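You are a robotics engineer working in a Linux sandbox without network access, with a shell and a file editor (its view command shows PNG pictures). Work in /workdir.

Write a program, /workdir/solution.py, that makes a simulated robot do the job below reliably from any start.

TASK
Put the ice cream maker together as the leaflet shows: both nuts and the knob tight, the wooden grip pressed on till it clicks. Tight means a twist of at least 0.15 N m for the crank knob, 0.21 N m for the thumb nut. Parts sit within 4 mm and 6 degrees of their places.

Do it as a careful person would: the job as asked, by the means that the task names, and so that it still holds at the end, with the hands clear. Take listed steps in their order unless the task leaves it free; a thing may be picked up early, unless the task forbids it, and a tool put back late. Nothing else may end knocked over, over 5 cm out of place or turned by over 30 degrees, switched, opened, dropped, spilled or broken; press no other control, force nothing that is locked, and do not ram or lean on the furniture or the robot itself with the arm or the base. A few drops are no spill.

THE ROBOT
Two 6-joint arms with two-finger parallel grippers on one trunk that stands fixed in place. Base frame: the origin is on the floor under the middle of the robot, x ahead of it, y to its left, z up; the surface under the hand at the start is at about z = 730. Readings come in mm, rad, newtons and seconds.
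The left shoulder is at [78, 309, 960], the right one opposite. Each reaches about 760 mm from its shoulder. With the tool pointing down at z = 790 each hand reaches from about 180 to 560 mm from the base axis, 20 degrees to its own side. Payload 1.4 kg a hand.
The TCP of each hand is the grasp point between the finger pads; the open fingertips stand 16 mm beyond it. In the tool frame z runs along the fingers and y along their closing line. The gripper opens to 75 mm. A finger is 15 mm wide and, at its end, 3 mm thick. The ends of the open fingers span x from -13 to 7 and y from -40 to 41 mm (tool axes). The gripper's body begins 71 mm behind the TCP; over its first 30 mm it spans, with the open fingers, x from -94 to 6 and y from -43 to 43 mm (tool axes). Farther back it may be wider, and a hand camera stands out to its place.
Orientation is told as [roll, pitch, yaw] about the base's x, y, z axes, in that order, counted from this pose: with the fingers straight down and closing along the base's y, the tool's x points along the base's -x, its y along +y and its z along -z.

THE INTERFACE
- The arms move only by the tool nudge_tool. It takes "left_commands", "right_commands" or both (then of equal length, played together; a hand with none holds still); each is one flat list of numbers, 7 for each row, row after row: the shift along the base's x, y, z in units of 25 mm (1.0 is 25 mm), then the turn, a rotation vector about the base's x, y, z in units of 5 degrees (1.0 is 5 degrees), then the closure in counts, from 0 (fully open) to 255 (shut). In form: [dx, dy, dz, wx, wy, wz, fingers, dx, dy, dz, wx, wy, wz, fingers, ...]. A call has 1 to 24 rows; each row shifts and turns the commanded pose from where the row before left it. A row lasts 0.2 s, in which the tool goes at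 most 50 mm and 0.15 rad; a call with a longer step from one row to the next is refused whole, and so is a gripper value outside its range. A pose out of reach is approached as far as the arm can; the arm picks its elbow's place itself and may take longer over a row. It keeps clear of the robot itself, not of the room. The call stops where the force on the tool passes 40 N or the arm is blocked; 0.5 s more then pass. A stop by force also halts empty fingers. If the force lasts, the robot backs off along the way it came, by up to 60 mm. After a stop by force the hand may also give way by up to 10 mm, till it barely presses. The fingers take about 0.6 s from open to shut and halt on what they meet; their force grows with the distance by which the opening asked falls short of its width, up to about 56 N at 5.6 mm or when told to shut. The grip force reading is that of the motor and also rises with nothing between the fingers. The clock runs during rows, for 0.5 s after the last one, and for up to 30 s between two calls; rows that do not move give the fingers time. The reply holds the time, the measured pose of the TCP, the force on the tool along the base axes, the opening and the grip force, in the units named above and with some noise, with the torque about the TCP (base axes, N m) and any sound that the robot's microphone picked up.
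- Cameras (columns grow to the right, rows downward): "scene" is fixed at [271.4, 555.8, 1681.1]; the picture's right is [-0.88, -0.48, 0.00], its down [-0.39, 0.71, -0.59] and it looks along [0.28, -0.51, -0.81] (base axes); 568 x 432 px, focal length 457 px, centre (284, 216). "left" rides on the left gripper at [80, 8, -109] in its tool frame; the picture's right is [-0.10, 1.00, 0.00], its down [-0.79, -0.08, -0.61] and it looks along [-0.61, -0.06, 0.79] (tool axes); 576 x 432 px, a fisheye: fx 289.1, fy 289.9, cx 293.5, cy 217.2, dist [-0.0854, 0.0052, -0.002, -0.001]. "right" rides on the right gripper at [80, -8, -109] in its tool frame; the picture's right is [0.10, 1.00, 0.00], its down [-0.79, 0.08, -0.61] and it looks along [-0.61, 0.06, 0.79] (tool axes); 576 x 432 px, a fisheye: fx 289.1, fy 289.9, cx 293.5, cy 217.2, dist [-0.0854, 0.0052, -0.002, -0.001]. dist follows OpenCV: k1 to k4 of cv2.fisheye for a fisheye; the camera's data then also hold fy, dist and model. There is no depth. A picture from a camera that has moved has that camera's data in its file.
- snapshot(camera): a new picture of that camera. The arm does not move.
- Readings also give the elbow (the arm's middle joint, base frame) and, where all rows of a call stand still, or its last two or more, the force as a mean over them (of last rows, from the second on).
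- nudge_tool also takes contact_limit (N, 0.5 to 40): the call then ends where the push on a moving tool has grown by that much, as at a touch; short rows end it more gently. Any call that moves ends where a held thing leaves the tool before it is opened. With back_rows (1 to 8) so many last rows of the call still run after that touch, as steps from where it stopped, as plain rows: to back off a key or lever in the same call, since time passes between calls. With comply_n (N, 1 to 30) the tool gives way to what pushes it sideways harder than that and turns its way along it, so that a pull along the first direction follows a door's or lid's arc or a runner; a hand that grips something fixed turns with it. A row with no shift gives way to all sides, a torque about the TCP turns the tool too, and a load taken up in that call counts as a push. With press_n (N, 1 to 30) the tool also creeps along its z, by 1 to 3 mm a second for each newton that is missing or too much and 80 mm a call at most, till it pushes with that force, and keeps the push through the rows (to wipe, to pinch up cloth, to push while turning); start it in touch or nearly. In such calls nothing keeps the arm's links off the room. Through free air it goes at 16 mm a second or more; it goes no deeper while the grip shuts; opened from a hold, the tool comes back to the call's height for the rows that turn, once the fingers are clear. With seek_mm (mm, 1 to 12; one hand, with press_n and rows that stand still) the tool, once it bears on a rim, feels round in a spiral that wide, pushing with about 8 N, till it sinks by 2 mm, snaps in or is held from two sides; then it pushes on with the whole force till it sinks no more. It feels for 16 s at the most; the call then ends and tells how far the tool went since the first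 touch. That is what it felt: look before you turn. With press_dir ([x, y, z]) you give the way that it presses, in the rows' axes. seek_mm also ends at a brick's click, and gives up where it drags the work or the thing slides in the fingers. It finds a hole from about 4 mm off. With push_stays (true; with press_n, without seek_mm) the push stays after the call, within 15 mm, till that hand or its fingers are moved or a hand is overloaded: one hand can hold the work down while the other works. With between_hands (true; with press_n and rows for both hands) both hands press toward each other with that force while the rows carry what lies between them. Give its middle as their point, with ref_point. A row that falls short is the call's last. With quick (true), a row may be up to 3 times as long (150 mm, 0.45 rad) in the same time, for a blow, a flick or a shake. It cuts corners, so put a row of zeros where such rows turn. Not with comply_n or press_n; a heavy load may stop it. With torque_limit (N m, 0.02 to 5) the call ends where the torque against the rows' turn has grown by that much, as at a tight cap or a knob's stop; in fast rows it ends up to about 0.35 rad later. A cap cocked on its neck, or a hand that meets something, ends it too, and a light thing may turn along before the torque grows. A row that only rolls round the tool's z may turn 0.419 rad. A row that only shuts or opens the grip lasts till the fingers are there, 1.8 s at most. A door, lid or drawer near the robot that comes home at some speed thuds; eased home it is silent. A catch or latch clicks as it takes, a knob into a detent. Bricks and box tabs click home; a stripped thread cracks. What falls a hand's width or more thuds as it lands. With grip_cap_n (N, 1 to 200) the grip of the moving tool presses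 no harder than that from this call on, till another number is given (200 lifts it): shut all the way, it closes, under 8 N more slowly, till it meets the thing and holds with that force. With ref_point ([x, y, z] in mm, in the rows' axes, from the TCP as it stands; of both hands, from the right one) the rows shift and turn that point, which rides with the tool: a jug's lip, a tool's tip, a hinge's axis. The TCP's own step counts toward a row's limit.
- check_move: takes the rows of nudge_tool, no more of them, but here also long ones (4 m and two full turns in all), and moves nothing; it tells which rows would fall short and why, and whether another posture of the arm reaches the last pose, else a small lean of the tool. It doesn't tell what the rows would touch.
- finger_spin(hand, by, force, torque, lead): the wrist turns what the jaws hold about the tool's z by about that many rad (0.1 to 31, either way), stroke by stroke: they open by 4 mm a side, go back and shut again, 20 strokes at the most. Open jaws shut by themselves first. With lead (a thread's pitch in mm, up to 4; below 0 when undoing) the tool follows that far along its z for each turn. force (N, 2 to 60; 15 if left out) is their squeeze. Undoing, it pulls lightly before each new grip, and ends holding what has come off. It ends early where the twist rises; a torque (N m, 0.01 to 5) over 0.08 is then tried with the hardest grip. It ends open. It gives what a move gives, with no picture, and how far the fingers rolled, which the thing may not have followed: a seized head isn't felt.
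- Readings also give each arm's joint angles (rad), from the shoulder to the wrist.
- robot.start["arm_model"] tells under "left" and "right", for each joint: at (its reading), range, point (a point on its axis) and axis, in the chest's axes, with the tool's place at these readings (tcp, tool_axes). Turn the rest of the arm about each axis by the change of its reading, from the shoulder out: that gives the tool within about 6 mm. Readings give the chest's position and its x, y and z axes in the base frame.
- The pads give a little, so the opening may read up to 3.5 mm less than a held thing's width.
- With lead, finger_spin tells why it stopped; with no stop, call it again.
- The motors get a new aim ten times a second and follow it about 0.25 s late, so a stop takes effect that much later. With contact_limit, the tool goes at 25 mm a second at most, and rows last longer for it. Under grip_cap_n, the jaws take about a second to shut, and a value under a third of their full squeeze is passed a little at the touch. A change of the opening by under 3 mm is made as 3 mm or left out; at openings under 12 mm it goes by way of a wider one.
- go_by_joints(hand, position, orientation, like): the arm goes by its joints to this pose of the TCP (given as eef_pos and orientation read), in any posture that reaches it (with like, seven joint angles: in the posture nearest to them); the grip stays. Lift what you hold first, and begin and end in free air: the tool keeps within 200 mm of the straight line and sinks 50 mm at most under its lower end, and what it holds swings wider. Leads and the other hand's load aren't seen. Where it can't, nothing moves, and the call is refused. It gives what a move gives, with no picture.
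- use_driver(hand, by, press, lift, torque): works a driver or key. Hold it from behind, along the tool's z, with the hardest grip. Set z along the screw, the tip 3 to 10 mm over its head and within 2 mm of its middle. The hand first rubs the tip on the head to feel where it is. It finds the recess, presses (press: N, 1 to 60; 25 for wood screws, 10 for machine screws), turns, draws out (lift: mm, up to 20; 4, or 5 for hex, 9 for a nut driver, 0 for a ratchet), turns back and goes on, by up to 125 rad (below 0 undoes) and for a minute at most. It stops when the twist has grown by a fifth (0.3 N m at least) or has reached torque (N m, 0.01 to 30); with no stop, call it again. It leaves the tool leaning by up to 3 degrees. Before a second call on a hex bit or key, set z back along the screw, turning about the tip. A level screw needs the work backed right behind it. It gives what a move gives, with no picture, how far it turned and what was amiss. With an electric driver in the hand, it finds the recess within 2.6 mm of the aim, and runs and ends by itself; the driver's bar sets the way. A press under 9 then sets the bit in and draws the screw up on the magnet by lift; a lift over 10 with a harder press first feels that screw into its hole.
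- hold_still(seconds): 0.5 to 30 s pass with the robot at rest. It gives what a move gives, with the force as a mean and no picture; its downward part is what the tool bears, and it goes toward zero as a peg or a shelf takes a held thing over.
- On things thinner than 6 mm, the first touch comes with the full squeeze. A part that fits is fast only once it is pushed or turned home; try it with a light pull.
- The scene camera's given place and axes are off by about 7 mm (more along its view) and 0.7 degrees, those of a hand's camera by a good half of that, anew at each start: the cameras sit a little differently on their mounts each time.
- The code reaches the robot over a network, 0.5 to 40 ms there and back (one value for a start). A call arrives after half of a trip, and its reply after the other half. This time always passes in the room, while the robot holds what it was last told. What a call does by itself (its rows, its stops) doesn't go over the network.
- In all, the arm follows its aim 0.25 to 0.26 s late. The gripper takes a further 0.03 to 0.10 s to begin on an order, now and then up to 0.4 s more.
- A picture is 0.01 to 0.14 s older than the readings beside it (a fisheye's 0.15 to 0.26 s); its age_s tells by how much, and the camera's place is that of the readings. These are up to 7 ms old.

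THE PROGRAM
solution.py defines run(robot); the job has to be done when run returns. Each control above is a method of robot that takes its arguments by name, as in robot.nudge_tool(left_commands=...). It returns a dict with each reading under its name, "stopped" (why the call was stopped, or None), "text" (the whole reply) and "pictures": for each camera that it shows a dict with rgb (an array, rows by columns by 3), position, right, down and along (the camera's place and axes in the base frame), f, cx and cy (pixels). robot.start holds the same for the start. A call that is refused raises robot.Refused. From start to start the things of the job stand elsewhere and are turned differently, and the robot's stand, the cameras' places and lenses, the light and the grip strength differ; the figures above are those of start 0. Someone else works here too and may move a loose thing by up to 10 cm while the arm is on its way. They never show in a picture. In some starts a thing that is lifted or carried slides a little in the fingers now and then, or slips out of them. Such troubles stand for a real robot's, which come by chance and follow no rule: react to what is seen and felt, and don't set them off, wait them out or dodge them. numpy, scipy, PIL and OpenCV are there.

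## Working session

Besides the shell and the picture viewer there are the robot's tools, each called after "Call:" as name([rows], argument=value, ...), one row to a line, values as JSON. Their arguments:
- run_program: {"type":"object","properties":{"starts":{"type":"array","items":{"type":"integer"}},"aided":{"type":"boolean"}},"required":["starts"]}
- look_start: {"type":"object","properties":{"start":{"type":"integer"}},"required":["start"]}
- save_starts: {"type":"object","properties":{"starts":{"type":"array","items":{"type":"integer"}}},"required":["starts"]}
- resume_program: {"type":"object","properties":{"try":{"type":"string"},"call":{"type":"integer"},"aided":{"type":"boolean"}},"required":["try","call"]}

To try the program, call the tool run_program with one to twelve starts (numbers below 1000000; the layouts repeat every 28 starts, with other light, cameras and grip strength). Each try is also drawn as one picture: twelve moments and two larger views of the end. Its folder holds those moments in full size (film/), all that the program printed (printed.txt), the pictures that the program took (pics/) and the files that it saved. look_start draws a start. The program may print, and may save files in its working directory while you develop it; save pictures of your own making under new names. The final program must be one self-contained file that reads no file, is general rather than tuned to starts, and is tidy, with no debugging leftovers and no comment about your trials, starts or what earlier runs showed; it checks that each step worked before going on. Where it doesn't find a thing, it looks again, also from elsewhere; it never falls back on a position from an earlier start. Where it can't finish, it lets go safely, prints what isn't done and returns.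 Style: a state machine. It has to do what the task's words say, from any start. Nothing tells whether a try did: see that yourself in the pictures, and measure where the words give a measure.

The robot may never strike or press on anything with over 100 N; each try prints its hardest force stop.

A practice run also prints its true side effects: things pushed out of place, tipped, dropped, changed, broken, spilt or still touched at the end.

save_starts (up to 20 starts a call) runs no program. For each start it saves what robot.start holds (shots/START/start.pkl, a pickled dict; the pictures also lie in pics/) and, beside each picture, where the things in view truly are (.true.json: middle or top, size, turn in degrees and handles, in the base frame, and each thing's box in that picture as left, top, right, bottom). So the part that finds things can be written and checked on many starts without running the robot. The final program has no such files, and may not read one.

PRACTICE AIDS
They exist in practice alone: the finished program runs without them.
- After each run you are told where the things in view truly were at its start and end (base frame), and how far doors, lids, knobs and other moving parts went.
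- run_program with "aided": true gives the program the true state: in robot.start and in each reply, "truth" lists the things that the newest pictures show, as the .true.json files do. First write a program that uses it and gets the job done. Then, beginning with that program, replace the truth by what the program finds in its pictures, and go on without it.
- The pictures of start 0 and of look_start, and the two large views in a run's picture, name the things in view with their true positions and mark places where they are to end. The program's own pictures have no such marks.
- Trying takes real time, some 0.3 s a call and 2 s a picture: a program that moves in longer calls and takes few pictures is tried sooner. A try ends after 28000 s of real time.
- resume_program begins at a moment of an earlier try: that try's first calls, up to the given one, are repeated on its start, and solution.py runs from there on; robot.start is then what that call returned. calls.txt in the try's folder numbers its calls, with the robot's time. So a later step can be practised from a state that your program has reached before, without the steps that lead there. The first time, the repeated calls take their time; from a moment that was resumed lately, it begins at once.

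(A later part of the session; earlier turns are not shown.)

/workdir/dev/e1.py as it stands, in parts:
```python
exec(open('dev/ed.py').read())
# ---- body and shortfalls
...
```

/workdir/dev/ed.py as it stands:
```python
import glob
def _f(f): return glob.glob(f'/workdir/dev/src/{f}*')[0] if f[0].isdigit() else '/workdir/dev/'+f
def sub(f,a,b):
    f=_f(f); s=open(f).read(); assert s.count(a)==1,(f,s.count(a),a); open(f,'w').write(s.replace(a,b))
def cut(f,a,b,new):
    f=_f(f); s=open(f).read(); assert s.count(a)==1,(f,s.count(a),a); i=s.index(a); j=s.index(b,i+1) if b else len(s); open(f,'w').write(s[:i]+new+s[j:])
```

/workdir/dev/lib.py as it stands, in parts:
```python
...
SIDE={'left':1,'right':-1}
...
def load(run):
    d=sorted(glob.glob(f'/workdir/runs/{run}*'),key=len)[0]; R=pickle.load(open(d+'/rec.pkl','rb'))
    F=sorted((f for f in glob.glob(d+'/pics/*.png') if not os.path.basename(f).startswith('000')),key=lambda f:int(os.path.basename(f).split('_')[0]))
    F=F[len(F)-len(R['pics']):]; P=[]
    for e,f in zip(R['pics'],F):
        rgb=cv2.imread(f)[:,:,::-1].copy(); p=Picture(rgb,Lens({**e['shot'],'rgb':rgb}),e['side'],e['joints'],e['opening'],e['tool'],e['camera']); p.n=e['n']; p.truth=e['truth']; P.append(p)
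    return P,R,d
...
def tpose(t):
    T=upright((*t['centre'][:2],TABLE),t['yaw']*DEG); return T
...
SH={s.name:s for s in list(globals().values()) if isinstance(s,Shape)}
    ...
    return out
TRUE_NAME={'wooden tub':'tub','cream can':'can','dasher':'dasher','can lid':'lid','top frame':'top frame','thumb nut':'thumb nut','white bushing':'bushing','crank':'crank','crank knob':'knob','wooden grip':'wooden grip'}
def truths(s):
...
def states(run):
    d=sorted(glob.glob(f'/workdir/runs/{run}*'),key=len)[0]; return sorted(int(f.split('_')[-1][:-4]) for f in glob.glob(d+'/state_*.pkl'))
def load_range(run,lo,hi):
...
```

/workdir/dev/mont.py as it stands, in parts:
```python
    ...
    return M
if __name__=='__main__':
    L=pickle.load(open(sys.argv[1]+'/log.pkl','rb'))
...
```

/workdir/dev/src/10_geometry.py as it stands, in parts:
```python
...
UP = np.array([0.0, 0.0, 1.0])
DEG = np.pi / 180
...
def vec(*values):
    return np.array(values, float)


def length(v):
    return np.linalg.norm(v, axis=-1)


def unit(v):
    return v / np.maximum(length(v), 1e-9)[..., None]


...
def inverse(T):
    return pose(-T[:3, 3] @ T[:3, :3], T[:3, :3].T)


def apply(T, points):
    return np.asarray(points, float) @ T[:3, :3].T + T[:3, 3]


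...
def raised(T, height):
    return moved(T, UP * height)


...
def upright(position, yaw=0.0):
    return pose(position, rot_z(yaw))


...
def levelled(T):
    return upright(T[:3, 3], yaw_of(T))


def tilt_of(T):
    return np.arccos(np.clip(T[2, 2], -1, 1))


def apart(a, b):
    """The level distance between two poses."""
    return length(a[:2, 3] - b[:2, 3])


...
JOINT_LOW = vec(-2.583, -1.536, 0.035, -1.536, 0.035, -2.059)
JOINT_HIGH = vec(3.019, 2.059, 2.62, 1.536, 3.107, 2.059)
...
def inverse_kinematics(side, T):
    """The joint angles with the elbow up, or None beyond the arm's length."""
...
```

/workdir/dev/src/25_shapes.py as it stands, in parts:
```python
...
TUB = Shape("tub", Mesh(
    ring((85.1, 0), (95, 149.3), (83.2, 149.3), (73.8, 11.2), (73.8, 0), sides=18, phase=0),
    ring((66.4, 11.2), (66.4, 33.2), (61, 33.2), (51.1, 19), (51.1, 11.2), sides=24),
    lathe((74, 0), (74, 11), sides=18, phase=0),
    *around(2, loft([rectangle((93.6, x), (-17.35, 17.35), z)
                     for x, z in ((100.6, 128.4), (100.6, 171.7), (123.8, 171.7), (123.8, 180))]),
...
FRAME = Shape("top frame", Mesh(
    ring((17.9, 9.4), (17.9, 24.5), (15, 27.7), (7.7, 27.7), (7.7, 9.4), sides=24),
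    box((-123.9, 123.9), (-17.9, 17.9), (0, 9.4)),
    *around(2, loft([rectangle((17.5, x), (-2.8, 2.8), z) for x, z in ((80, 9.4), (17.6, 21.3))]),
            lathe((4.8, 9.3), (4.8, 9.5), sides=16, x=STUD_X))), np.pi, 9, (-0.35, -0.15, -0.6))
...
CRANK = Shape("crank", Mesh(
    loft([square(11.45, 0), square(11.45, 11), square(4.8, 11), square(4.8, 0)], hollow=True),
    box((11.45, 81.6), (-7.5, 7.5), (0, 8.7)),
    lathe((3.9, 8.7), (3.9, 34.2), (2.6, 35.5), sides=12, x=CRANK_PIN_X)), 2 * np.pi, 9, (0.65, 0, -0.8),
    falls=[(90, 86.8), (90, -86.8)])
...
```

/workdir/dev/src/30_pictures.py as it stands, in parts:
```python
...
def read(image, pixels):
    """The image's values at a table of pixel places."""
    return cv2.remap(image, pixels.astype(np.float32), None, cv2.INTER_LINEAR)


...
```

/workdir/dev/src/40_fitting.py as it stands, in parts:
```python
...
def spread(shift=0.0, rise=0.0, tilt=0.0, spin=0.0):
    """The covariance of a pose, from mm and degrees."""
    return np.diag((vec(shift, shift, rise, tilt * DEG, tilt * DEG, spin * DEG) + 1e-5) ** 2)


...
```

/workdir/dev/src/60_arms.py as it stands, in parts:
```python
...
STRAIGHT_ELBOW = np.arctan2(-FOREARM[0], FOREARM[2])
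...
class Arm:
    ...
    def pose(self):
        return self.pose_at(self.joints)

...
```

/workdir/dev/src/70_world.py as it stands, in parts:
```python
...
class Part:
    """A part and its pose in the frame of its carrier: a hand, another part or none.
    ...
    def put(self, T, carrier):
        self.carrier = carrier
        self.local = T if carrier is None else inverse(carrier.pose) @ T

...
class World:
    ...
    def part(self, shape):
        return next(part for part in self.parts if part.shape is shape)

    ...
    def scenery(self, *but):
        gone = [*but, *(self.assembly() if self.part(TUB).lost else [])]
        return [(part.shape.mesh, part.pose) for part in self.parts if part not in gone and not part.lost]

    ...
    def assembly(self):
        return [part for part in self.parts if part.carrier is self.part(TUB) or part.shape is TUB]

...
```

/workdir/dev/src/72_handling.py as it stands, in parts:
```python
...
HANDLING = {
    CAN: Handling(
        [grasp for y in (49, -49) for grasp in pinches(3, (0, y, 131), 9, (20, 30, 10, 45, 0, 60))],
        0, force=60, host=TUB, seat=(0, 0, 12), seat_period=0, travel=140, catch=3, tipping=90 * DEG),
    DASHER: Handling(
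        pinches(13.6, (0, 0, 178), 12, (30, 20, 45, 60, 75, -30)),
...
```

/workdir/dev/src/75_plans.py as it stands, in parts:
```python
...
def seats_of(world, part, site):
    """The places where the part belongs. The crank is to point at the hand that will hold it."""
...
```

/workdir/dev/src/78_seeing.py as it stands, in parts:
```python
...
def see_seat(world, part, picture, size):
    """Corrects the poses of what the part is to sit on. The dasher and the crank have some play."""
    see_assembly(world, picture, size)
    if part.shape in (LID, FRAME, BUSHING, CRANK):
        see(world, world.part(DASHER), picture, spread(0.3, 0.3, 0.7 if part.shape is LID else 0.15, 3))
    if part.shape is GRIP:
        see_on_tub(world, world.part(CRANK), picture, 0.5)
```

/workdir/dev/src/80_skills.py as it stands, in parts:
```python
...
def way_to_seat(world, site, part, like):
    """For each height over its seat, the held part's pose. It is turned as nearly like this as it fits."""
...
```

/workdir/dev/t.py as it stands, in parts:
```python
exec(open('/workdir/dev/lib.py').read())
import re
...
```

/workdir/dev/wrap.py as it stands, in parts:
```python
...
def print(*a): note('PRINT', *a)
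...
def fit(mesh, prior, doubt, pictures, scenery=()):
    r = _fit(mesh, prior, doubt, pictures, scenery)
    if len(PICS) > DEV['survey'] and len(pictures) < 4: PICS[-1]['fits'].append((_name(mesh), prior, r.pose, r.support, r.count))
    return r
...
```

```bash
cd /workdir && sed -n 2078,2095p solution.py | cut -c1-120 | head -10; python3 dev/m.py 052_start20 440 620 -t | grep -v "see dasher" | cut -c1-130; python3 dev/m.py 052_start20 1075 1215 -t | grep -v "see dasher" | cut -c1-130;  python3 dev/m.py 052_start24 295 365 -t | grep -v "see dasher" | cut -c1-130
```

```text
        # A touch on the stud, off its middle, tells the error along the line of sight.
        way = sight(0.4, 4.5 * arm.pose[:3, 1])
        arm.settle(way(height), 0.7)
        error = lower(arm, way, handling.travel - 2) - handling.travel
        arm.glide(raised(arm.pose, 5))
    for spin in (0,) * 6 + (1, -1, 0, 2, -2, 0) * 3:
        aim = next_try(misses, unit(line * (1, 1, 0)))
        way = sight(0.4, handling.catch * aim, spin)
        arm.settle(way(height), 0.7)
        left = lower(arm, way, handling.stop + handling.drop, push=0 if handling.drop else 4)
447 lower from 94.4 to 3.8 (3.3) in 11 [0.3 -0.2] [0 0.3 0.1]
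451 CHECK
453 see tub 0.61/114 [0.2 0.3 -0.1] [0 0 0]
453 see lid 0.72/267 [-0.8 1.1 0.9] [-0.4 -0.2 0]
454 PLAN
454 truth can lid [0.4 1.4 149.] yaw -184.00 tilt 0
455 FETCH top frame right lean 40 [603. -160] -> [321. 158.]
458 see top frame 0.73/545 [-1.1 2.9 1.1] [0.2 0 0.1]
468 see top frame 0.69/519 [-0.6 0.1 0.3] [0.5 -0.4 -0.8]
469 INSERT
473 see top frame 0.70/521 [0.3 0.1 0] [0 -0.3 0.1]
473 see tub 0.57/139 [-3. 10.7 7.3] [1.1 -0.5 -0.3]
479 see top frame 0.68/521 [0 0 0] [0 0 0]
479 see tub 0.31/106 0.31/107 [1.6 4. 0.3] [0.9 0 -0.4] NONE
480 at insert:2439 insert:2085 sight:2072 see_seat:1850 see_assembly:1838
480 PRINT Setback: the tub is not where it was.
480 RECOVER
483 PLAN
483 PUT_DOWN
487 see top frame 0.65/518 [0.1 -0.4 0.1] [-0.8 0.2 -0.1]
493 lower from 3.9 to 1.2 (-2.0) in 2 [-0.4 0.2] [-0.1 0.2 -0.4]
499 see top frame 0.70/546 [0.2 -1.2 1.6] [-0.1 -0.1 0.3]
500 PLAN
500 SEARCH
562 PRINT lost tub (array([325., 161., 829.]), 0) true ([315.0, 160.0, 831.0], 0)
563 PLAN
563 FETCH top frame right lean 30 [475. -58.] -> [323. 156.]
566 see top frame 0.59/480 [0.3 0.6 -0.4] [0.2 0.1 -0.1]
574 see top frame 0.55/424 0.55/424 [0.6 0.3 0.4] [0 -0.3 -0.1]
575 INSERT
579 see top frame 0.56/426 [-0.4 -0.9 0.5] [-0.1 -0.2 0.1]
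579 see tub 0.64/78 [-1.2 11. 9.3] [0.6 0.2 -0.1]
585 see top frame 0.55/428 [0 -0.1 0.1] [0 -0.1 -0.1]
585 see tub 0.67/66 [-0.9 2.7 0.2] [0.4 0.2 0]
586 at insert:2439 insert:2086 settle:1024 glide:1010 aims_along:1003 motors_for:959
586 PRINT Setback: a pose is out of the right arm's reach.
586 RECOVER
589 PLAN
589 PUT_DOWN
593 see top frame 0.53/427 0.54/426 [0.7 -0.2 -0.3] [0.3 -0.2 0]
599 lower from 3.1 to 1.7 (-2.0) in 2 [-1.4 -0.2] [0.1 0.2 0.1]
605 see top frame 0.59/489 [1.4 0.6 1.5] [0.3 0 -0.1]
606 PLAN
607 FETCH top frame left lean 20 [479. -57.] -> [321. 170]
610 see top frame 0.72/597 [3.8 -10 -1.2] [-0.1 -0.1 0.1]
619 see top frame 0.73/528 [0.3 -0.8 -0.7] [-0.3 0 3.2]
1076 see tub 0.57/193 [0.3 0.8 -0.2] [-0.2 -0.1 0]
1076 see nut 0.64/104 [0.1 -0.2 0.5] [0.2 -0.4 0]
1077 PLAN
1077 truth nut [107.8 -0.4 191.] yaw -11.00 tilt 0
1077 truth nut [-107.8 0.4 191.] yaw -189.00 tilt 0
1078 FETCH bushing right lean 30 [333. -317.] -> [317. 155.]
1081 see bushing 0.61/130 [-1.9 1. -0.5] [0 0 0]
1088 see bushing 0.71/107 [0.7 -0.9 -0.1] [0.3 0 0]
1089 INSERT
1093 see bushing 0.79/109 [-0.2 -0.2 0.2] [0.1 -0.2 0]
1093 see tub 0.61/178 [-2.1 11.6 7.7] [0.8 0.1 -0.1]
1098 see bushing 0.77/109 [-0.1 -0.1 0.1] [0 0 0]
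1098 see tub 0.61/171 [-1.1 2.9 -0.2] [0.6 0.3 -0.1]
1099 at insert:2439 insert:2086 settle:1024 glide:1010 aims_along:1003 motors_for:959
1099 PRINT Setback: a pose is out of the right arm's reach.
1099 RECOVER
1102 PLAN
1102 PUT_DOWN
1105 see bushing 0.75/109 [0 0 0] [-0.2 0 0]
1110 lower from 4.4 to 2.9 (-2.0) in 2 [0.2 0.3] [0 -0.2 0.2]
1116 see bushing 0.78/127 [0.8 -0.6 3.7] [0.1 -0.1 0]
1117 PLAN
1118 FETCH bushing left lean 20 [377. 1.] -> [317. 168.]
1121 see bushing 0.75/125 [4.7 -10.3 -2.3] [0 0 0]
1129 see bushing 0.59/124 [1.9 -0.4 -2.1] [-0.1 -0.2 -0.1]
1130 INSERT
1133 see bushing 0.62/124 [-0.1 0 0] [0 -0.2 0]
1133 see tub 0.56/252 [1.1 -9.2 -7.3] [-0.1 0 0.3]
1139 see bushing 0.55/124 0.55/123 [0 0 0] [0 0.1 0]
1139 see tub 0.59/251 [0.7 -0.9 -0.2] [-0.1 -0.1 0]
1149 lower from 35.2 to 0.6 (0.0) in 6 [0.4 0.2] [0 -0.1 0.1]
1153 CHECK
1155 see tub 0.57/250 [0.2 -0.5 0] [0 -0.1 -0.2]
1155 see bushing 0.67/108 [-0.8 0.5 1.4] [-0.2 -0.2 0]
1156 PLAN
1156 truth white bushing [-0.5 0.9 208.5] yaw -60.00 tilt 0
1157 FETCH crank right lean 30 [310 -67.] -> [322. 153.]
1160 see crank 0.56/329 [1.4 3.7 0.4] [0.3 -0.2 0]
1168 see crank 0.47/383 0.47/382 [-1.7 1.3 2.] [0 0.6 0.7]
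1169 INSERT
1173 see crank 0.50/394 0.50/397 [-0.5 -0.8 0.1] [3.5 0.1 0]
1173 see tub 0.57/135 [-1.9 10.8 7.2] [0.4 -0.1 0.2]
1179 see crank 0.49/397 0.50/397 [0 -0.3 0.3] [0 -0.1 0]
1179 see tub 0.56/142 [0.5 1. 0.1] [0.4 0 -0.1]
1180 at insert:2439 insert:2086 settle:1024 glide:1010 aims_along:1003 motors_for:959
1180 PRINT Setback: a pose is out of the right arm's reach.
1180 RECOVER
1183 PLAN
1183 PUT_DOWN
1186 see crank 0.53/396 0.55/393 [0 -0.1 -0.3] [-0.1 -0.2 0]
1191 lower from 5.5 to 3.6 (-2.0) in 2 [0.1 0.9] [0.2 0 0]
1197 see crank 0.55/299 0.59/301 [1.1 -2.5 5.5] [-0.1 -0.8 -0.6]
1198 PLAN
1200 FETCH crank left lean 21 [338. -20] -> [321. 172.]
1203 see crank 0.51/206 0.52/205 [0.4 -6.3 -1.8] [0 0 -0.1]
1212 see crank 0.47/208 0.58/151 [1.4 -0.9 -2.7] [-0.5 2. -0.2]
1213 INSERT
296 see top frame 0.75/515 [0.8 1.5 -1.] [0.2 0 0.1]
303 see top frame 0.61/385 [-0.5 -0.4 0.7] [-0.2 0.5 -1.]
304 INSERT
308 see top frame 0.62/384 [-0.2 -0.4 0.2] [0 -0.1 -0.1]
308 see tub 0.60/99 [1.1 7.5 2.] [0.4 -0.5 -0.3]
314 see top frame 0.60/385 [-0.1 -0.1 0.2] [0.1 -0.1 -0.1]
314 see tub 0.64/65 [0.6 -0.2 -0.6] [0 0 0.3]
315 at insert:2439 insert:2086 settle:1024 glide:1010 aims_along:1003 motors_for:959
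315 PRINT Setback: a pose is out of the right arm's reach.
315 RECOVER
318 PLAN
318 PUT_DOWN
321 see top frame 0.61/385 [0.6 0.3 -0.3] [0.2 0 0]
328 lower from 4.6 to -0.2 (-2.0) in 3 [-0.7 0.9] [-0.1 0.1 0.4]
334 see top frame 0.63/506 [0.1 0.4 0.6] [0.1 -0.1 -0.8]
335 PLAN
336 FETCH top frame left lean 10 [400 -18.] -> [360 147.]
340 see top frame 0.67/571 [2.9 -4.3 -0.6] [0.4 -0.2 0.1]
347 see top frame 0.65/430 [0.2 0 -0.5] [0.5 0 0.2]
348 INSERT
351 see top frame 0.68/430 [0 0 0] [0 -0.1 0]
351 see tub 0.73/112 [1.5 -4.7 -1.2] [0.2 0 0]
356 see top frame 0.69/432 [-0.1 -0.1 -0.1] [0 0.1 0]
356 see tub 0.69/118 [-1.4 0.2 0.2] [0.2 0.2 0]
```

```bash
cd /workdir && cat > /tmp/a.py <<'E'
exec(open('dev/lib.py').read())
import re
print(STRAIGHT_ELBOW/DEG,JOINT_LOW/DEG,JOINT_HIGH/DEG)
for d in sorted(glob.glob('runs/044_*')+glob.glob('runs/050_*')+glob.glob('runs/052_*')):
    for n in states(d[5:]):
        S=pickle.load(open(f'{d}/state_{n}.pkl','rb'))
        if S['state']!='INSERT': continue
        i,h,g,pick,drop,seats=S['transfer']; a=S['arms'][h=='right']; side=SIDE[h]
        q=inverse_kinematics(side,inverse(S['stand'])@drop)-a['offsets']
        lee=np.r_[np.minimum(q-JOINT_LOW,JOINT_HIGH-q)]/DEG; el=(q[2]-STRAIGHT_ELBOW)/DEG
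        if el<45 or lee.min()<7: print(d[5:],n,S['parts'][i][0],h,'site',S['site'][0],'elbow %.0f'%el,'lee %.0f j%d'%(lee.min(),lee.argmin()+1))
E
python3 /tmp/a.py
```

```text
13.760785111791238 [-147.99  -88.01    2.01  -88.01    2.01 -117.97] [172.98 117.97 150.11  88.01 178.02 117.97]
044_start11 787 bushing right site left elbow 39 lee 46 j4
044_start11 915 crank right site left elbow 38 lee 46 j4
044_start4 929 bushing right site left elbow 39 lee 34 j4
050_start12 355 top frame right site left elbow 45 lee 53 j4
050_start12 754 bushing right site left elbow 35 lee 44 j4
050_start12 859 knob left site left elbow 57 lee 7 j4
050_start15 1612 wooden grip right site left elbow 31 lee 5 j6
052_start20 1089 bushing right site left elbow 37 lee 27 j4
052_start20 1169 crank right site left elbow 33 lee 24 j4
052_start21 299 top frame right site left elbow 43 lee 38 j4
052_start24 304 top frame right site left elbow 44 lee 40 j4
052_start26 277 top frame right site left elbow 45 lee 38 j4
052_start26 533 top frame right site left elbow 43 lee 37 j4
```

```bash
cd /workdir && cat > /tmp/a.py <<'E'
exec(open('dev/lib.py').read())
for d in sorted(glob.glob('runs/044_*')+glob.glob('runs/050_*')+glob.glob('runs/052_*')):
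    for n in states(d[5:]):
        S=pickle.load(open(f'{d}/state_{n}.pkl','rb'))
        if S['state']!='INSERT': continue
        i,h,g,pick,drop,seats=S['transfer']; a=S['arms'][h=='right']; side=SIDE[h]; H=HANDLING[SH[S['parts'][i][0]]]
        out=[]
        for z in (0,H.travel+4):
            q=inverse_kinematics(side,inverse(S['stand'])@raised(drop,z))-a['offsets']
            lee=np.r_[np.minimum(q-JOINT_LOW,JOINT_HIGH-q)]/DEG; out+=[(q[2]-STRAIGHT_ELBOW)/DEG,lee.min()]
        if min(out[::2])<40 or min(out[1::2])<6: print(d[5:],n,S['parts'][i][0],h,np.round(out))
E
python3 /tmp/a.py; sed -n 150,225p dev/src/10_geometry.py
```

```text
044_start11 388 top frame right [46. 53. 24. 35.]
044_start11 787 bushing right [39. 46. 26. 36.]
044_start11 915 crank right [38. 46. 28. 38.]
044_start11 1073 knob left [73.  8. 69.  5.]
044_start19 1230 knob left [58.  8. 54.  4.]
044_start4 339 top frame right [45. 40. 21. 21.]
044_start4 929 bushing right [39. 34. 26. 24.]
050_start12 355 top frame right [45. 53. 23. 35.]
050_start12 754 bushing right [35. 44. 20. 31.]
050_start12 859 knob left [57.  7. 53.  3.]
050_start13 310 top frame right [45. 39. 21. 20.]
050_start13 891 knob left [61.  8. 57.  5.]
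050_start15 1612 wooden grip right [31.  5. 22.  5.]
050_start16 521 top frame right [45. 42. 21. 23.]
050_start16 1091 knob left [66.  9. 62.  5.]
050_start18 310 top frame right [47. 40. 25. 22.]
050_start18 737 crank left [80.  9. 74.  3.]
050_start18 804 knob left [69.  9. 65.  5.]
052_start20 575 top frame right [46. 37. 25. 19.]
052_start20 1089 bushing right [37. 27. 23. 16.]
052_start20 1169 crank right [33. 24. 22. 15.]
052_start20 1253 knob left [80.  9. 77.  6.]
052_start21 299 top frame right [43. 38. 17. 18.]
052_start21 937 knob left [58.  8. 54.  5.]
052_start23 851 knob left [66.  9. 62.  5.]
052_start24 304 top frame right [44. 40. 18. 20.]
052_start24 912 crank right [47. 42. 39. 35.]
052_start24 961 knob left [63.  8. 59.  5.]
052_start26 277 top frame right [45. 38. 20. 19.]
052_start26 533 top frame right [43. 37. 17. 18.]

FINGERS_DOWN = np.diag([-1.0, 1.0, -1.0])


def tool_axes(yaw, lean=0.0):
    """Fingers that point down and lean towards yaw, closing across it."""
    return rot_z(yaw) @ rot_y(-lean) @ FINGERS_DOWN


# -------------------------------------------------------------- kinematics

JOINT_LOW = vec(-2.583, -1.536, 0.035, -1.536, 0.035, -2.059)
JOINT_HIGH = vec(3.019, 2.059, 2.62, 1.536, 3.107, 2.059)
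UPPER_ARM, WRIST_LINK = 264.0, 74.0
FOREARM = vec(-60, 0, 245)
WRIST_TO_TCP = vec(44, 0, 166.3)


def arm_base(side):
    return vec(60, 300 * side, 960)


def body_gaps(points):
    """How far these points are from the robot's plate, its post and the feet of its arms."""
    x, y, z = points[:, 0], abs(points[:, 1]), points[:, 2]
    plate = length(np.maximum(np.column_stack([x - 160, y - 433, abs(z - 826) - 32]), 0))
    feet = np.hypot(np.maximum(np.hypot(x - 60, y - 300) - 64, 0), np.maximum(z - 1012, 0))
    return np.min([plate, feet, np.hypot(x + 63, y) - 50], 0)


def chain(side, q):
    """The tool's pose, a point on each joint's axis, and these axes."""
    base, turret = arm_base(side), rot_z(-side * q[0])
    shoulder = base + 20 * turret[:, 0]
    elbow = shoulder + UPPER_ARM * (turret @ rot_y(q[1]))[:, 2]
    wrist = elbow + turret @ rot_y(q[1] + q[2]) @ FOREARM
    link = turret @ rot_y(q[1] + q[2] + q[3])
    centre = wrist + WRIST_LINK * link[:, 2]
    hand = link @ rot_x(-side * (q[4] - np.pi / 2)) @ rot_z(-side * q[5])
    points = np.array([base, shoulder, elbow, wrist, centre, centre])
    axes = np.array([-side * UP, *[turret[:, 1]] * 3, -side * link[:, 0], -side * hand[:, 2]])
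    return pose(centre + hand @ WRIST_TO_TCP, hand), points, axes


def forward(side, q):
    return chain(side, q)[0]


def inverse_kinematics(side, T):
    """The joint angles with the elbow up, or None beyond the arm's length."""
    centre = apply(T, -WRIST_TO_TCP) - arm_base(side)
    azimuth = bearing(centre)
    hand = rot_z(-azimuth) @ T[:3, :3]
    pitch = np.arctan2(hand[0, 2], hand[2, 2]) % (2 * np.pi)
    swing = -np.arcsin(np.clip(hand[1, 2], -1, 1))
    roll = bearing((rot_x(-swing) @ rot_y(-pitch) @ hand)[:, 0])
    out = np.hypot(*centre[:2]) - 20 - WRIST_LINK * np.sin(pitch)
    up = centre[2] - WRIST_LINK * np.cos(pitch)
    fore = np.hypot(FOREARM[0], FOREARM[2])
    cosine = (out ** 2 + up ** 2 - UPPER_ARM ** 2 - fore ** 2) / (2 * UPPER_ARM * fore)
    if abs(cosine) > 1:
        return None
    bend = np.arccos(cosine)
    shoulder = np.arctan2(out, up) - np.arctan2(fore * np.sin(bend), UPPER_ARM + fore * cosine)
    elbow = bend + np.arctan2(-FOREARM[0], FOREARM[2])
    return vec(-side * azimuth, shoulder, elbow, pitch - shoulder - elbow,
               np.pi / 2 - side * swing, -side * roll)


def jacobian(side, q, point):
    """The shift of a point on the hand, and its turn, for each joint."""
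    _, points, axes = chain(side, q)
    return np.vstack([np.cross(axes, point - points).T, axes.T])


def sag(side, q, lag=np.zeros(6)):
```

```bash
cd /workdir && cat > /tmp/a.py <<'E'
exec(open('dev/lib.py').read())
def go(run,lo,hi):
    R=pickle.load(open(f'runs/{run}/rec.pkl','rb'))
    for e in R['pics']:
        if not lo<=e['n']<=hi: continue
        tr={t['name']:t for t in e['truth']}; P={a:T for a,_,_,T in e['parts']}; tub=vec(*tr['wooden tub']['centre'])
        f=lambda n:'%-14s'%('%s t%s'%((vec(*tr[n]['centre'])-tub)[:2].astype(int),tr[n].get('tilt')) if n in tr else '-')
        print(e['n'],'can',f('cream can'),'das',f('dasher'),'lid',f('can lid'),'frame',f('top frame'),tr['top frame']['centre'][2]-925,'| bel tip',(apply(P['dasher'],208*UP)-P['tub'][:3,3])[:2].round(1),'lid',(P['lid']-P['tub'])[:2,3].round(1))
go('052_start26',225,440); go('044_start4',290,420)
E
python3 /tmp/a.py
```

```text
225 can [-1  1] t0     das [-1  1] t0     lid [ 14 317] t0   frame [ 168 -434] t0 -181.0 | bel tip [-0.8  0.6] lid [ 12.  317.3]
229 can [-1  1] t0     das [-1  1] t0     lid [ 14 317] t0   frame [ 168 -434] t0 -181.0 | bel tip [-3.1  1.6] lid [ 12.7 317.4]
236 can [-1  1] t0     das [-1  1] t0     lid [ 11 315] t1   frame [ 168 -434] t0 -181.0 | bel tip [-3.1  1.6] lid [  9.9 314.9]
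241 can [-1  1] t0     das [-1  1] t0     lid [0 1] t1       frame [ 168 -434] t0 -181.0 | bel tip [-3.1  1.6] lid [-1.1  1.6]
245 can [-1  1] t0     das [-1  1] t0     lid [-4  3] t1     frame [ 168 -434] t0 -181.0 | bel tip [-3.2  2.2] lid [-3.9  3.1]
265 can [-1  1] t0     das [-1  1] t0     lid [-2  1] t0     frame [ 168 -434] t0 -181.0 | bel tip [-3.2  2. ] lid [-0.9  0.4]
270 can [-1  1] t0     das [-1  1] t0     lid [-2  1] t0     frame [ 168 -434] t0 -181.0 | bel tip [-3.2  2.5] lid [-2.1  1.7]
276 can [-1  1] t0     das [-1  1] t0     lid [-2  1] t0     frame [ 160 -434] t2 -153.0 | bel tip [-3.2  2.5] lid [-2.1  1.7]
281 can [-1  1] t0     das [-3  2] t1     lid [-3  2] t0     frame [ 11 -12] t2   56.0 | bel tip [-3.2  2.5] lid [-2.1  1.7]
285 can [1 0] t0       das [ 1 -1] t0     lid [1 0] t0       frame [-4  4] t1     64.0 | bel tip [-3.4  1.3] lid [-2.2  1. ]
294 can [1 0] t0       das [ 1 -1] t0     lid [1 0] t0       frame [-5  3] t1     59.0 | bel tip [-2.9  1.9] lid [-1.9  1.4]
304 can [1 0] t0       das [1 0] t0       lid [1 0] t0       frame [-3  4] t1     55.0 | bel tip [-3.   1.7] lid [-2.   1.2]
313 can [1 0] t0       das [ 1 -1] t0     lid [1 0] t0       frame [-5  1] t1     51.0 | bel tip [-2.8  1.8] lid [-1.9  1.3]
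324 can [1 0] t0       das [1 0] t0       lid [1 0] t0       frame [-1  4] t0     41.0 | bel tip [-3.2  1.8] lid [-2.1  1.3]
332 can [1 0] t0       das [-1  0] t1     lid [-1  0] t0     frame [-6  1] t1     42.0 | bel tip [-3.1  1.8] lid [-2.1  1.3]
341 can [1 0] t0       das [1 0] t0       lid [0 1] t0       frame [-2  5] t0     42.0 | bel tip [-3.1  1.7] lid [-2.1  1.2]
351 can [1 0] t0       das [1 0] t0       lid [0 0] t0       frame [-4 -1] t0     41.0 | bel tip [-3.   1.6] lid [-1.9  1.1]
360 can [1 0] t0       das [-1  0] t1     lid [-1  0] t0     frame [-7 -1] t1     42.0 | bel tip [-3.   1.7] lid [-2.   1.2]
369 can [1 0] t0       das [1 0] t0       lid [0 0] t0       frame [-1  2] t0     44.0 | bel tip [-3.2  1.3] lid [-2.1  1. ]
378 can [1 0] t0       das [0 1] t1       lid [0 1] t0       frame [-3  6] t1     39.0 | bel tip [-2.8  1.7] lid [-1.9  1.2]
387 can [1 0] t0       das [-1  0] t1     lid [-1  0] t0     frame [-6  2] t1     44.0 | bel tip [-3.   1.7] lid [-2.   1.2]
394 can [1 0] t0       das [-1  0] t1     lid [-1  0] t0     frame [-7  0] t1     44.0 | bel tip [-3.1  1.8] lid [-2.   1.3]
401 can [1 0] t0       das [-1  0] t1     lid [-1 -1] t0     frame [-7 -2] t1     47.0 | bel tip [-3.2  1.5] lid [-2.1  1.1]
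410 can [1 0] t0       das [1 0] t0       lid [1 1] t0       frame [-1  7] t1     49.0 | bel tip [-3.1  1.7] lid [-2.   1.2]
419 can [1 0] t0       das [0 0] t0       lid [0 1] t0       frame [-4  5] t1     49.0 | bel tip [-3.1  2.1] lid [-2.   1.5]
429 can [1 0] t0       das [0 0] t0       lid [0 1] t0       frame [-2  3] t1     42.0 | bel tip [-2.7  1.4] lid [-1.7  1. ]
439 can [1 0] t0       das [0 0] t0       lid [0 0] t0       frame [-3 -2] t0     45.0 | bel tip [-3.5  1.6] lid [-2.3  1.2]
295 can [0 0] t0       das [0 0] t0       lid [ 90 333] t1   frame [  44 -411] t0 -181.0 | bel tip [-2.   1.5] lid [ 93.1 335.5]
300 can [0 0] t0       das [0 0] t0       lid [-1  1] t1     frame [  44 -411] t0 -181.0 | bel tip [-2.   1.5] lid [-0.8  2.4]
304 can [0 0] t0       das [0 0] t0       lid [-2  2] t0     frame [  44 -411] t0 -181.0 | bel tip [-1.8  2.5] lid [-1.7  2. ]
327 can [0 0] t0       das [-1  0] t0     lid [ 0 -1] t0     frame [  44 -411] t0 -181.0 | bel tip [-1.8  2.6] lid [-0.3  0.6]
332 can [0 0] t0       das [-1  0] t0     lid [ 0 -1] t0     frame [  44 -411] t0 -181.0 | bel tip [-1.7  2.6] lid [-0.6  0.4]
338 can [0 0] t0       das [-1  0] t0     lid [ 0 -1] t0     frame [  39 -411] t1 -144.0 | bel tip [-1.7  2.6] lid [-0.6  0.4]
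343 can [-2  1] t2     das [-4  2] t2     lid [-5  2] t2     frame [ 9 -9] t1     54.0 | bel tip [-1.7  2.6] lid [-0.6  0.4]
349 can [ 1 -1] t0     das [ 1 -1] t0     lid [1 0] t0       frame [-6  2] t1     59.0 | bel tip [-3.2  2.8] lid [-1.5  0.4]
359 can [ 1 -1] t0     das [0 0] t0       lid [ 0 -1] t0     frame [-1  2] t0     42.0 | bel tip [-2.6  2.9] lid [-1.2  0.5]
368 can [ 1 -1] t0     das [1 0] t0       lid [1 0] t0       frame [0 2] t1       41.0 | bel tip [-2.9  2.7] lid [-1.3  0.4]
378 can [ 1 -1] t0     das [0 0] t0       lid [1 0] t0       frame [-3  0] t1     41.0 | bel tip [-1.   1.6] lid [-0.1 -0.3]
387 can [ 1 -1] t0     das [0 0] t1       lid [0 0] t0       frame [-3  1] t1     43.0 | bel tip [-2.7  2.2] lid [-1.2  0.1]
397 can [1 0] t0       das [1 1] t1       lid [1 1] t0       frame [0 4] t1       38.0 | bel tip [-2.3  2. ] lid [-0.9 -0.1]
406 can [1 0] t0       das [0 0] t1       lid [0 0] t0       frame [-4  0] t1     43.0 | bel tip [-2.8  2.2] lid [-1.3  0. ]
416 can [1 0] t0       das [ 0 -1] t0     lid [0 0] t0       frame [-3 -1] t1     41.0 | bel tip [-2.6  2.2] lid [-1.1  0. ]
```

```bash
cd /workdir && cat > /tmp/a.py <<'E'
exec(open('dev/lib.py').read())
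import collections
W=collections.defaultdict(list)
for d in sorted(glob.glob('runs/044_*')+glob.glob('runs/050_*')+glob.glob('runs/052_*')):
    R=pickle.load(open(d+'/rec.pkl','rb')); L={l[0]:l for l in R['log']}
    for n in states(d[5:]):
        S=pickle.load(open(f'{d}/state_{n}.pkl','rb'))
        if S['state']!='INSERT': continue
        i,h,g,pick,drop,seats=S['transfer']; nm=S['parts'][i][0]; H=HANDLING[SH[nm]]
        P=[e for e in R['pics'] if e['n']>n and e['side']==SIDE[h]]
        if not P: continue
        e=P[0]; k=e['n']-1
        F=[L[m['n']-1][3][h+'_mean force'][2] for m in P[:2] if h+'_mean force' in L[m['n']-1][3]]
        W[nm].append((round(e['tool'][2,3]-drop[2,3]-H.travel-25),np.round(F,1).tolist(),h[0]))
for nm,v in W.items():
    print(nm,'dz',[a[0] for a in v]); print('   F0 %.1f  F1 %.1f'%(np.median([a[1][0] for a in v]),np.median([a[1][-1] for a in v])),''.join(a[2] for a in v))
E
python3 /tmp/a.py
```

```text
can dz [-10, -12, -10, -3, -6, -7, -8, -10, -12, -12, -5, -8, -7, -6, -10, -9, -8, -8]
   F0 -1.2  F1 -3.1 lrllllllllllllllll
dasher dz [-7, -17, -12, -5, -6, -6, -8, -9, -9, -10, -11, -8, -9, -8, -12, -9, -7, -11, -9]
   F0 -0.7  F1 -2.5 llrllllllllllllllll
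lid dz [-4, -16, -5, -2, -5, 3, -1, -4, -5, -5, -4, -1, -4, -2, -5, -1, -5, -5, -4]
   F0 0.0  F1 -1.2 lllllllllllllllllll
top frame dz [-19, -3, -5, -25, -14, -6, -29, -18, -10, -12, -6, -23, -22, -27, -1, -21, -7, -25, -9, -28, -24, -8]
   F0 -2.5  F1 -3.3 rrlrllrrlrlrrrlrlrlrrl
thumb nut dz [-3, -4, -1, 0, -4, -6, -5, -1, -6, -6, -5, -2, -7, -5, -6, 2, -5, -5, -10, -3, -5, -3, -1, -3, 3, -2, -4, -7, -3, -3, -2, -6, -7, -5, -6, -5]
   F0 0.2  F1 -0.1 llrrllllllllllllllllllllllllllllllll
bushing dz [-4, 0, -4, 2, 1, -1, -8, -3, -1, -4, 1, -2, -5, 2, -2, -1, -4, -2]
   F0 0.6  F1 0.5 rrlrllrlllllrlllll
crank dz [1, -14, -5, -4, -1, 0, 3, 6, -7, -7, -11, 0, 3, 3, 1, 6, -4, -8, -8]
   F0 0.0  F1 -0.9 rllllllrllrllrlrlrl
knob dz [-1, 5, -1, -3, 0, -4, -4, -3, -1, -2, -2, -2, 0, -4, -2, -4, -7]
   F0 0.7  F1 -0.1 lrlllllllllllllll
wooden grip dz [3, 5, 0, -3, 5, -9, -5, 10, -3, 5, 4, -1, -15, -2, -2, 10]
   F0 0.2  F1 -0.1 lrrrrrrrrrrrrrrr
```

```bash
cd /workdir && cat > /tmp/a.py <<'E'
exec(open('dev/lib.py').read())
E=[]
for d in sorted(glob.glob('runs/044_*')+glob.glob('runs/050_*')+glob.glob('runs/052_*')):
    R=pickle.load(open(d+'/rec.pkl','rb'))
    for n in states(d[5:]):
        S=pickle.load(open(f'{d}/state_{n}.pkl','rb'))
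        if S['state']!='INSERT' or S['parts'][S['transfer'][0]][0]!='top frame': continue
        e=[e for e in R['pics'] if e['n']<n and {'dasher','can lid','wooden tub'}<={t['name'] for t in e['truth']}][-1]
        tr={t['name']:vec(*t['centre']) for t in e['truth']}; P={a:T for a,_,_,T in S['parts']}; tub=tr['wooden tub']
        tip=(apply(P['dasher'],208*UP)-apply(P['tub'],224*UP))[:2]; lid=(P['lid'][:3,3]-apply(P['tub'],149*UP))[:2]; t=(tr['dasher']-tub)[:2]
        print(d[5:],'true das',t,'lid',(tr['can lid']-tub)[:2],'| bel tip',tip.round(1),'lid',lid.round(1),'tilt',round(tilt_of(P['dasher'])/DEG,1)); E.append([t,tip-t,lid-t,(tip+lid)/3-t]); break
print(np.sqrt((np.array(E)**2).sum(2).mean(0)))
E
python3 /tmp/a.py
```

```text
044_start11 true das [-2.  1.] lid [-1.  1.] | bel tip [-0.7  1.7] lid [-0.9  1.9] tilt 0.2
044_start14 true das [0. 0.] lid [0. 1.] | bel tip [-0.5  1.6] lid [0.3 1.3] tilt 0.8
044_start19 true das [-1.  1.] lid [-1.  1.] | bel tip [-3.3  1.4] lid [-1.1  0.9] tilt 0.9
044_start4 true das [-1.  0.] lid [ 0. -1.] | bel tip [-2.3  2.6] lid [-0.9  0.3] tilt 0.8
044_start5 true das [1. 0.] lid [ 0. -1.] | bel tip [0.1 1.8] lid [-0.2  0.3] tilt 1.2
044_start9 true das [-1.  1.] lid [-1.  1.] | bel tip [-2.5  2.7] lid [-1.8  1.6] tilt 0.4
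050_start12 true das [0. 0.] lid [0. 0.] | bel tip [-0.5  3.1] lid [-0.6  0.4] tilt 0.6
050_start13 true das [-1.  0.] lid [-1.  0.] | bel tip [-2.8  0.1] lid [-1.5 -0.4] tilt 0.9
050_start15 true das [ 1. -1.] lid [1. 0.] | bel tip [-2.1  0.1] lid [ 0.5 -0.1] tilt 1.0
050_start16 true das [0. 2.] lid [0. 2.] | bel tip [-1.4  1.4] lid [-0.9  1.5] tilt 0.5
050_start17 true das [-1.  0.] lid [-1. -1.] | bel tip [-1.9  0.5] lid [-1.7 -0.9] tilt 0.3
050_start18 true das [0. 0.] lid [0. 1.] | bel tip [-1.   1.2] lid [-0.6  1.1] tilt 0.3
052_start20 true das [-1.  0.] lid [-1.  1.] | bel tip [-2.6  3.3] lid [-1.7  1.9] tilt 1.3
052_start21 true das [1. 1.] lid [0. 0.] | bel tip [-1.6  0.9] lid [-0.8  0.6] tilt 0.6
052_start23 true das [-2. -1.] lid [-2. -1.] | bel tip [-4.1 -0.9] lid [-2.3 -0.8] tilt 0.8
052_start24 true das [0. 2.] lid [-1.  2.] | bel tip [-2.8  2.5] lid [-1.2  1.8] tilt 0.9
052_start26 true das [-1.  1.] lid [-2.  1.] | bel tip [-3.3  2. ] lid [-2.2  1.4] tilt 0.9
052_start27 true das [-2. -1.] lid [-2. -1.] | bel tip [-2.6  1.4] lid [-2.2  0.2] tilt 0.7
[1.45 2.39 1.17 1.21]
```

```bash
cd /workdir && nproc && cat > dev/e_seat.py <<'E'
"""errors of the seat relative to the held part, as fitted by variants"""
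exec(open('/workdir/dev/lib.py').read())
from multiprocessing import Pool
HALF={'thumb nut':('thumb nut',7),'knob':('crank knob',9.5),'bushing':('white bushing',4.5)}
class W(World):
    def __init__(s): s.parts=[]
def world_of(e,flags):
    w=W(); w.parts=[Part(SH[a],L if isinstance(c,int) else T) for a,L,c,T in e['parts']]
    for p,(a,L,c,T),f in zip(w.parts,e['parts'],flags):
        p.carrier=w.parts[c] if isinstance(c,int) else None; p.fitted=f[0]
    return w
def snap(w):
    tub=w.part(TUB); tub.put(levelled(tub.pose@pose(180*UP))@pose(-180*UP),None)
    for p in w.assembly()[1:]:
        if p.fitted and p.shape is not CRANK: p.put(way_to_seat(w,None,p,p.pose)(0),tub)
def local(w,pic,size,held):
    tub,fr=w.part(TUB),w.part(FRAME)
    T=fit(FRAME.mesh,fr.pose,spread(1.0,0.5,0.1,0.6),[pic],w.scenery(fr)).pose
    return T@inverse(fr.pose)
def one(d):
    R=pickle.load(open(d+'/rec.pkl','rb')); N=states(d[5:]); out=[]
    for n,n2 in zip(N,N[1:]):
        S=pickle.load(open(f'{d}/state_{n}.pkl','rb'))
        if S['state']!='INSERT': continue
        i=S['transfer'][0]; nm=S['parts'][i][0]
        if nm not in HALF: continue
        P=[p for p in load_range(d[5:],n+1,n2) if p.side==SIDE[S['transfer'][1]]][:8]
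        if len(P)<2: continue
        tn,h=HALF[nm]
        for v in range(3):
            w=world_of(P[0].e,S['flags']); part=w.parts[i]
            if v: snap(w)
            for k,p in enumerate(P):
                F={f[0]:f[2] for f in p.e['fits']}
                if nm not in F: continue
                part.local=F[nm]
                try: see_seat(w,part,p,1.0 if k==0 else 0.4)
                except Setback: w.part(TUB).lost=False
                seat=min(seats_of(w,part,None),key=lambda s:apart(s,part.pose))[:3,3]
                if v==2: seat=apply(local(w,p,1,part),seat)
                tr=p.truth; tub=[t for t in tr if t['name']=='wooden tub'][0]; me=min((vec(*t['centre']) for t in tr if t['name']==tn),key=lambda c:length(c-tub['centre']-130*UP))-h*UP
                later=[vec(*t['centre'])-h*UP for e in R['pics'] if e['n']>n2 for t in e['truth'] if t['name']==tn and length(vec(*t['centre'])-me)<45 and abs(t['centre'][2]-h-730-{'thumb nut':191,'knob':230.5,'bushing':208.5}[nm])<1.2]
                true=np.median(later[:6],0) if later else apply(upright((*tub['centre'][:2],730),tub['yaw']*DEG),(np.sign(apply(inverse(tpose(tub)),me)[0])*108,0,191)) if nm=='thumb nut' else None
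                if true is None or k==0: continue
                err=(seat-part.pose[:3,3])-(true-me); line=unit((part.pose[:3,3]-p.eye)*(1,1,0))
                out.append((d[5:],n,nm,v,k,err@line,err@np.cross(UP,line),err[2]))
    return out
if __name__=='__main__':
    D=sorted(glob.glob('runs/044_*')+glob.glob('runs/050_*')+glob.glob('runs/052_*'))
    O=sum(Pool(4).map(one,D,1),[]); pickle.dump(O,open('/tmp/e_seat.pkl','wb'))
    for nm in HALF:
        for v in range(3):
            keys=sorted({o[:2] for o in O if o[2]==nm}); M=np.array([np.mean([o[5:] for o in O if o[:2]==k and o[3]==v][:4],0) for k in keys])
            print(nm,v,len(M),'mean',M.mean(0),'sd',M.std(0),'worst',np.sort(length(M[:,:2]))[-4:])
E
time python3 dev/e_seat.py
```

```text
2
thumb nut 0 36 mean [ 0.52  1.21 -0.38] sd [1.21 2.66 0.73] worst [6.38 6.67 6.67 7.3 ]
thumb nut 1 36 mean [ 0.68  1.72 -0.27] sd [1.11 3.03 0.68] worst [7.42 7.92 8.   9.39]
thumb nut 2 36 mean [ 0.64  1.75 -0.27] sd [1.2  3.02 0.55] worst [7.57 7.94 8.07 9.22]
knob 0 17 mean [ 0.61  0.74 -1.02] sd [1.29 0.88 1.12] worst [2.07 2.31 2.98 3.14]
knob 1 17 mean [ 0.19 -0.25 -1.46] sd [0.87 0.58 0.74] worst [1.35 1.46 1.87 2.27]
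knob 2 17 mean [ 0.14 -0.1  -1.45] sd [0.85 0.61 0.7 ] worst [1.53 1.53 1.66 1.72]
bushing 0 18 mean [-0.66  0.08  0.26] sd [0.95 0.43 0.89] worst [1.53 1.75 1.87 2.53]
bushing 1 18 mean [ 0.09  0.01 -0.45] sd [0.76 0.53 0.57] worst [1.25 1.36 1.45 1.74]
bushing 2 18 mean [ 0.15  0.05 -0.44] sd [0.79 0.59 0.51] worst [1.27 1.42 1.5  1.91]
real	2m48.909s
user	5m32.623s
sys	0m1.238s
```

```bash
cd /workdir && python3 - <<'E'
exec(open('dev/ed.py').read())
sub('e_seat.py',"me=min((vec(*t['centre']) for t in tr if t['name']==tn),key=lambda c:length(c-tub['centre']-130*UP))-h*UP","me=max((vec(*t['centre']) for t in tr if t['name']==tn),key=lambda c:c[2])-h*UP")
sub('e_seat.py',"if nm not in HALF: continue","if nm!='thumb nut': continue")
sub('e_seat.py',"    for nm in HALF:\n","    for nm in ['thumb nut']:\n")
E
time python3 dev/e_seat.py; python3 - <<'E'
import pickle,numpy as np
np.set_printoptions(precision=1,suppress=True,linewidth=200)
O=pickle.load(open('/tmp/e_seat.pkl','rb'))
for k in sorted({o[:2] for o in O}):
    print(k,*[np.mean([o[5:] for o in O if o[:2]==k and o[3]==v][-3:],0) for v in range(3)],sum(o[:2]==k and o[3]==0 for o in O))
E
```

```text
thumb nut 0 36 mean [ 0.52  1.21 -0.38] sd [1.21 2.66 0.73] worst [6.38 6.67 6.67 7.3 ]
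thumb nut 1 36 mean [ 0.68  1.72 -0.27] sd [1.11 3.03 0.68] worst [7.42 7.92 8.   9.39]
thumb nut 2 36 mean [ 0.64  1.75 -0.27] sd [1.2  3.02 0.55] worst [7.57 7.94 8.07 9.22]
('044_start11', 448) [-2.8 -0.6  1.4] [-1.6 -1.3 -0.6] [-1.2 -1.6  0.1] 2
('044_start11', 633) [ 0.9 -1.2 -0.2] [ 0.6 -0.4  0.4] [ 0.  -0.4  0.7] 2
('044_start14', 639) [0.7 2.6 0.3] [0.3 2.3 0.1] [0.2 2.3 0.2] 2
('044_start14', 834) [ 1.2  0.6 -0.6] [ 1.  -0.6 -0.6] [ 1.1 -0.7 -0.5] 2
('044_start19', 517) [ 1.4  6.3 -1. ] [ 1.5  7.7 -0.3] [ 1.9  7.6 -0.5] 6
('044_start19', 738) [-0.5  1.3 -1.5] [ 0.9  2.6 -1.8] [ 1.   2.5 -1.4] 2
('044_start4', 577) [ 1.4  3.4 -0. ] [ 1.2  2.8 -0.6] [ 0.6  2.7 -0.5] 2
('044_start4', 769) [ 0.4  1.4 -1.3] [ 0.4  2.5 -0.2] [ 0.3  2.8 -0.5] 2
('044_start5', 718) [-0.3 -0.5 -0.3] [ 0.6 -0.5 -1.2] [ 0.8 -0.7 -0.8] 2
('044_start5', 902) [ 1.8 -1.7 -1.4] [ 2.1 -2.2 -0.3] [ 2.6 -2.5 -0.5] 2
('044_start9', 420) [-0.6  0.9  0.2] [-0.2  1.5  0.8] [-0.6  2.   0.6] 2
('044_start9', 604) [0.9 6.3 0.4] [0.9 7.9 0. ] [ 1.2  7.8 -0.1] 2
('050_start12', 395) [-2.9  0.1  2.2] [-1.9 -0.1  1.2] [-2.1  0.2  1.1] 2
('050_start12', 575) [ 2.2  7.  -1.2] [ 2.   9.2 -0.5] [ 1.   9.2 -0.2] 4
('050_start13', 350) [ 2.5  1.3 -0.8] [ 2.7  1.4 -0.4] [ 2.9  1.4 -0.5] 3
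('050_start13', 578) [ 0.2  3.  -0.1] [ 0.4  3.2 -0.3] [ 0.7  2.9 -0. ] 2
('050_start15', 432) [ 2.3 -3.4 -0.4] [ 2.2 -4.  -0.7] [ 1.6 -3.9 -0.5] 2
('050_start15', 810) [-0.7 -0.7 -0.6] [-1.6 -1.3  0.3] [-2.  -1.  -0.2] 2
('050_start16', 604) [ 2.   4.1 -1. ] [ 2.1  4.9 -1.3] [ 1.7  5.  -1.2] 6
('050_start16', 823) [ 0.  -0.3 -0.5] [ 0.8  0.3 -0.9] [ 0.6  0.2 -0.9] 2
('050_start17', 464) [ 0.4 -1.3 -0.7] [ 0.3 -1.3 -1. ] [ 0.2 -1.1 -1. ] 2
('050_start17', 782) [ 0.8  0.6 -1.1] [ 0.9  0.9 -0.8] [ 0.8  1.1 -1. ] 2
('050_start18', 369) [0.1 2.3 0.3] [-0.1  2.2  0.5] [-0.1  2.5  0. ] 2
('050_start18', 547) [ 0.3  2.5 -0.6] [ 0.3  3.3 -0.5] [ 0.2  3.4 -0.5] 2
('052_start20', 753) [-0.9 -0.  -0. ] [-0.6 -0.1 -0.3] [-0.5 -0.2 -0.1] 2
('052_start20', 932) [ 1.6 -1.3  0.1] [ 1.4 -2.5  0.5] [ 1.5 -2.4  0.5] 2
('052_start21', 369) [ 2.   6.4 -0.7] [2.  7.2 0.5] [ 2.9  7.  -0. ] 2
('052_start21', 550) [ 0.8  5.  -1. ] [ 2.6  6.9 -1.2] [ 2.8  6.7 -0.7] 2
('052_start23', 401) [ 0.6 -0.5 -0.6] [ 0.5  0.6 -1.1] [ 0.   0.6 -0.9] 2
('052_start23', 587) [ 0.9  1.4 -0.9] [0.8 2.2 0.2] [ 0.6  2.4 -0.2] 4
('052_start24', 502) [ 0.6  0.3 -0.7] [ 0.5 -0.7 -0.1] [ 0.5 -0.6 -0.1] 2
('052_start24', 690) [-0.2  1.4 -1.1] [ 0.3  1.9 -0.9] [ 0.4  1.8 -0.5] 2
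('052_start26', 762) [ 0.9 -3.9 -0.8] [0.7 0.6 0. ] [ 1.2  0.6 -0.2] 7
('052_start26', 1573) [-0.1 -5.1 -0.6] [ 0.   0.2 -0.3] [ 0.6  0.1 -0.4] 7
('052_start27', 353) [-0.2  1.2  0.4] [-0.2  1.8  1. ] [-0.5  2.   0.5] 2
('052_start27', 533) [ 1.   3.  -0.2] [ 0.9  3.3 -0.1] [ 0.8  3.3 -0. ] 2
real	1m15.040s
user	2m27.286s
sys	0m0.947s
```

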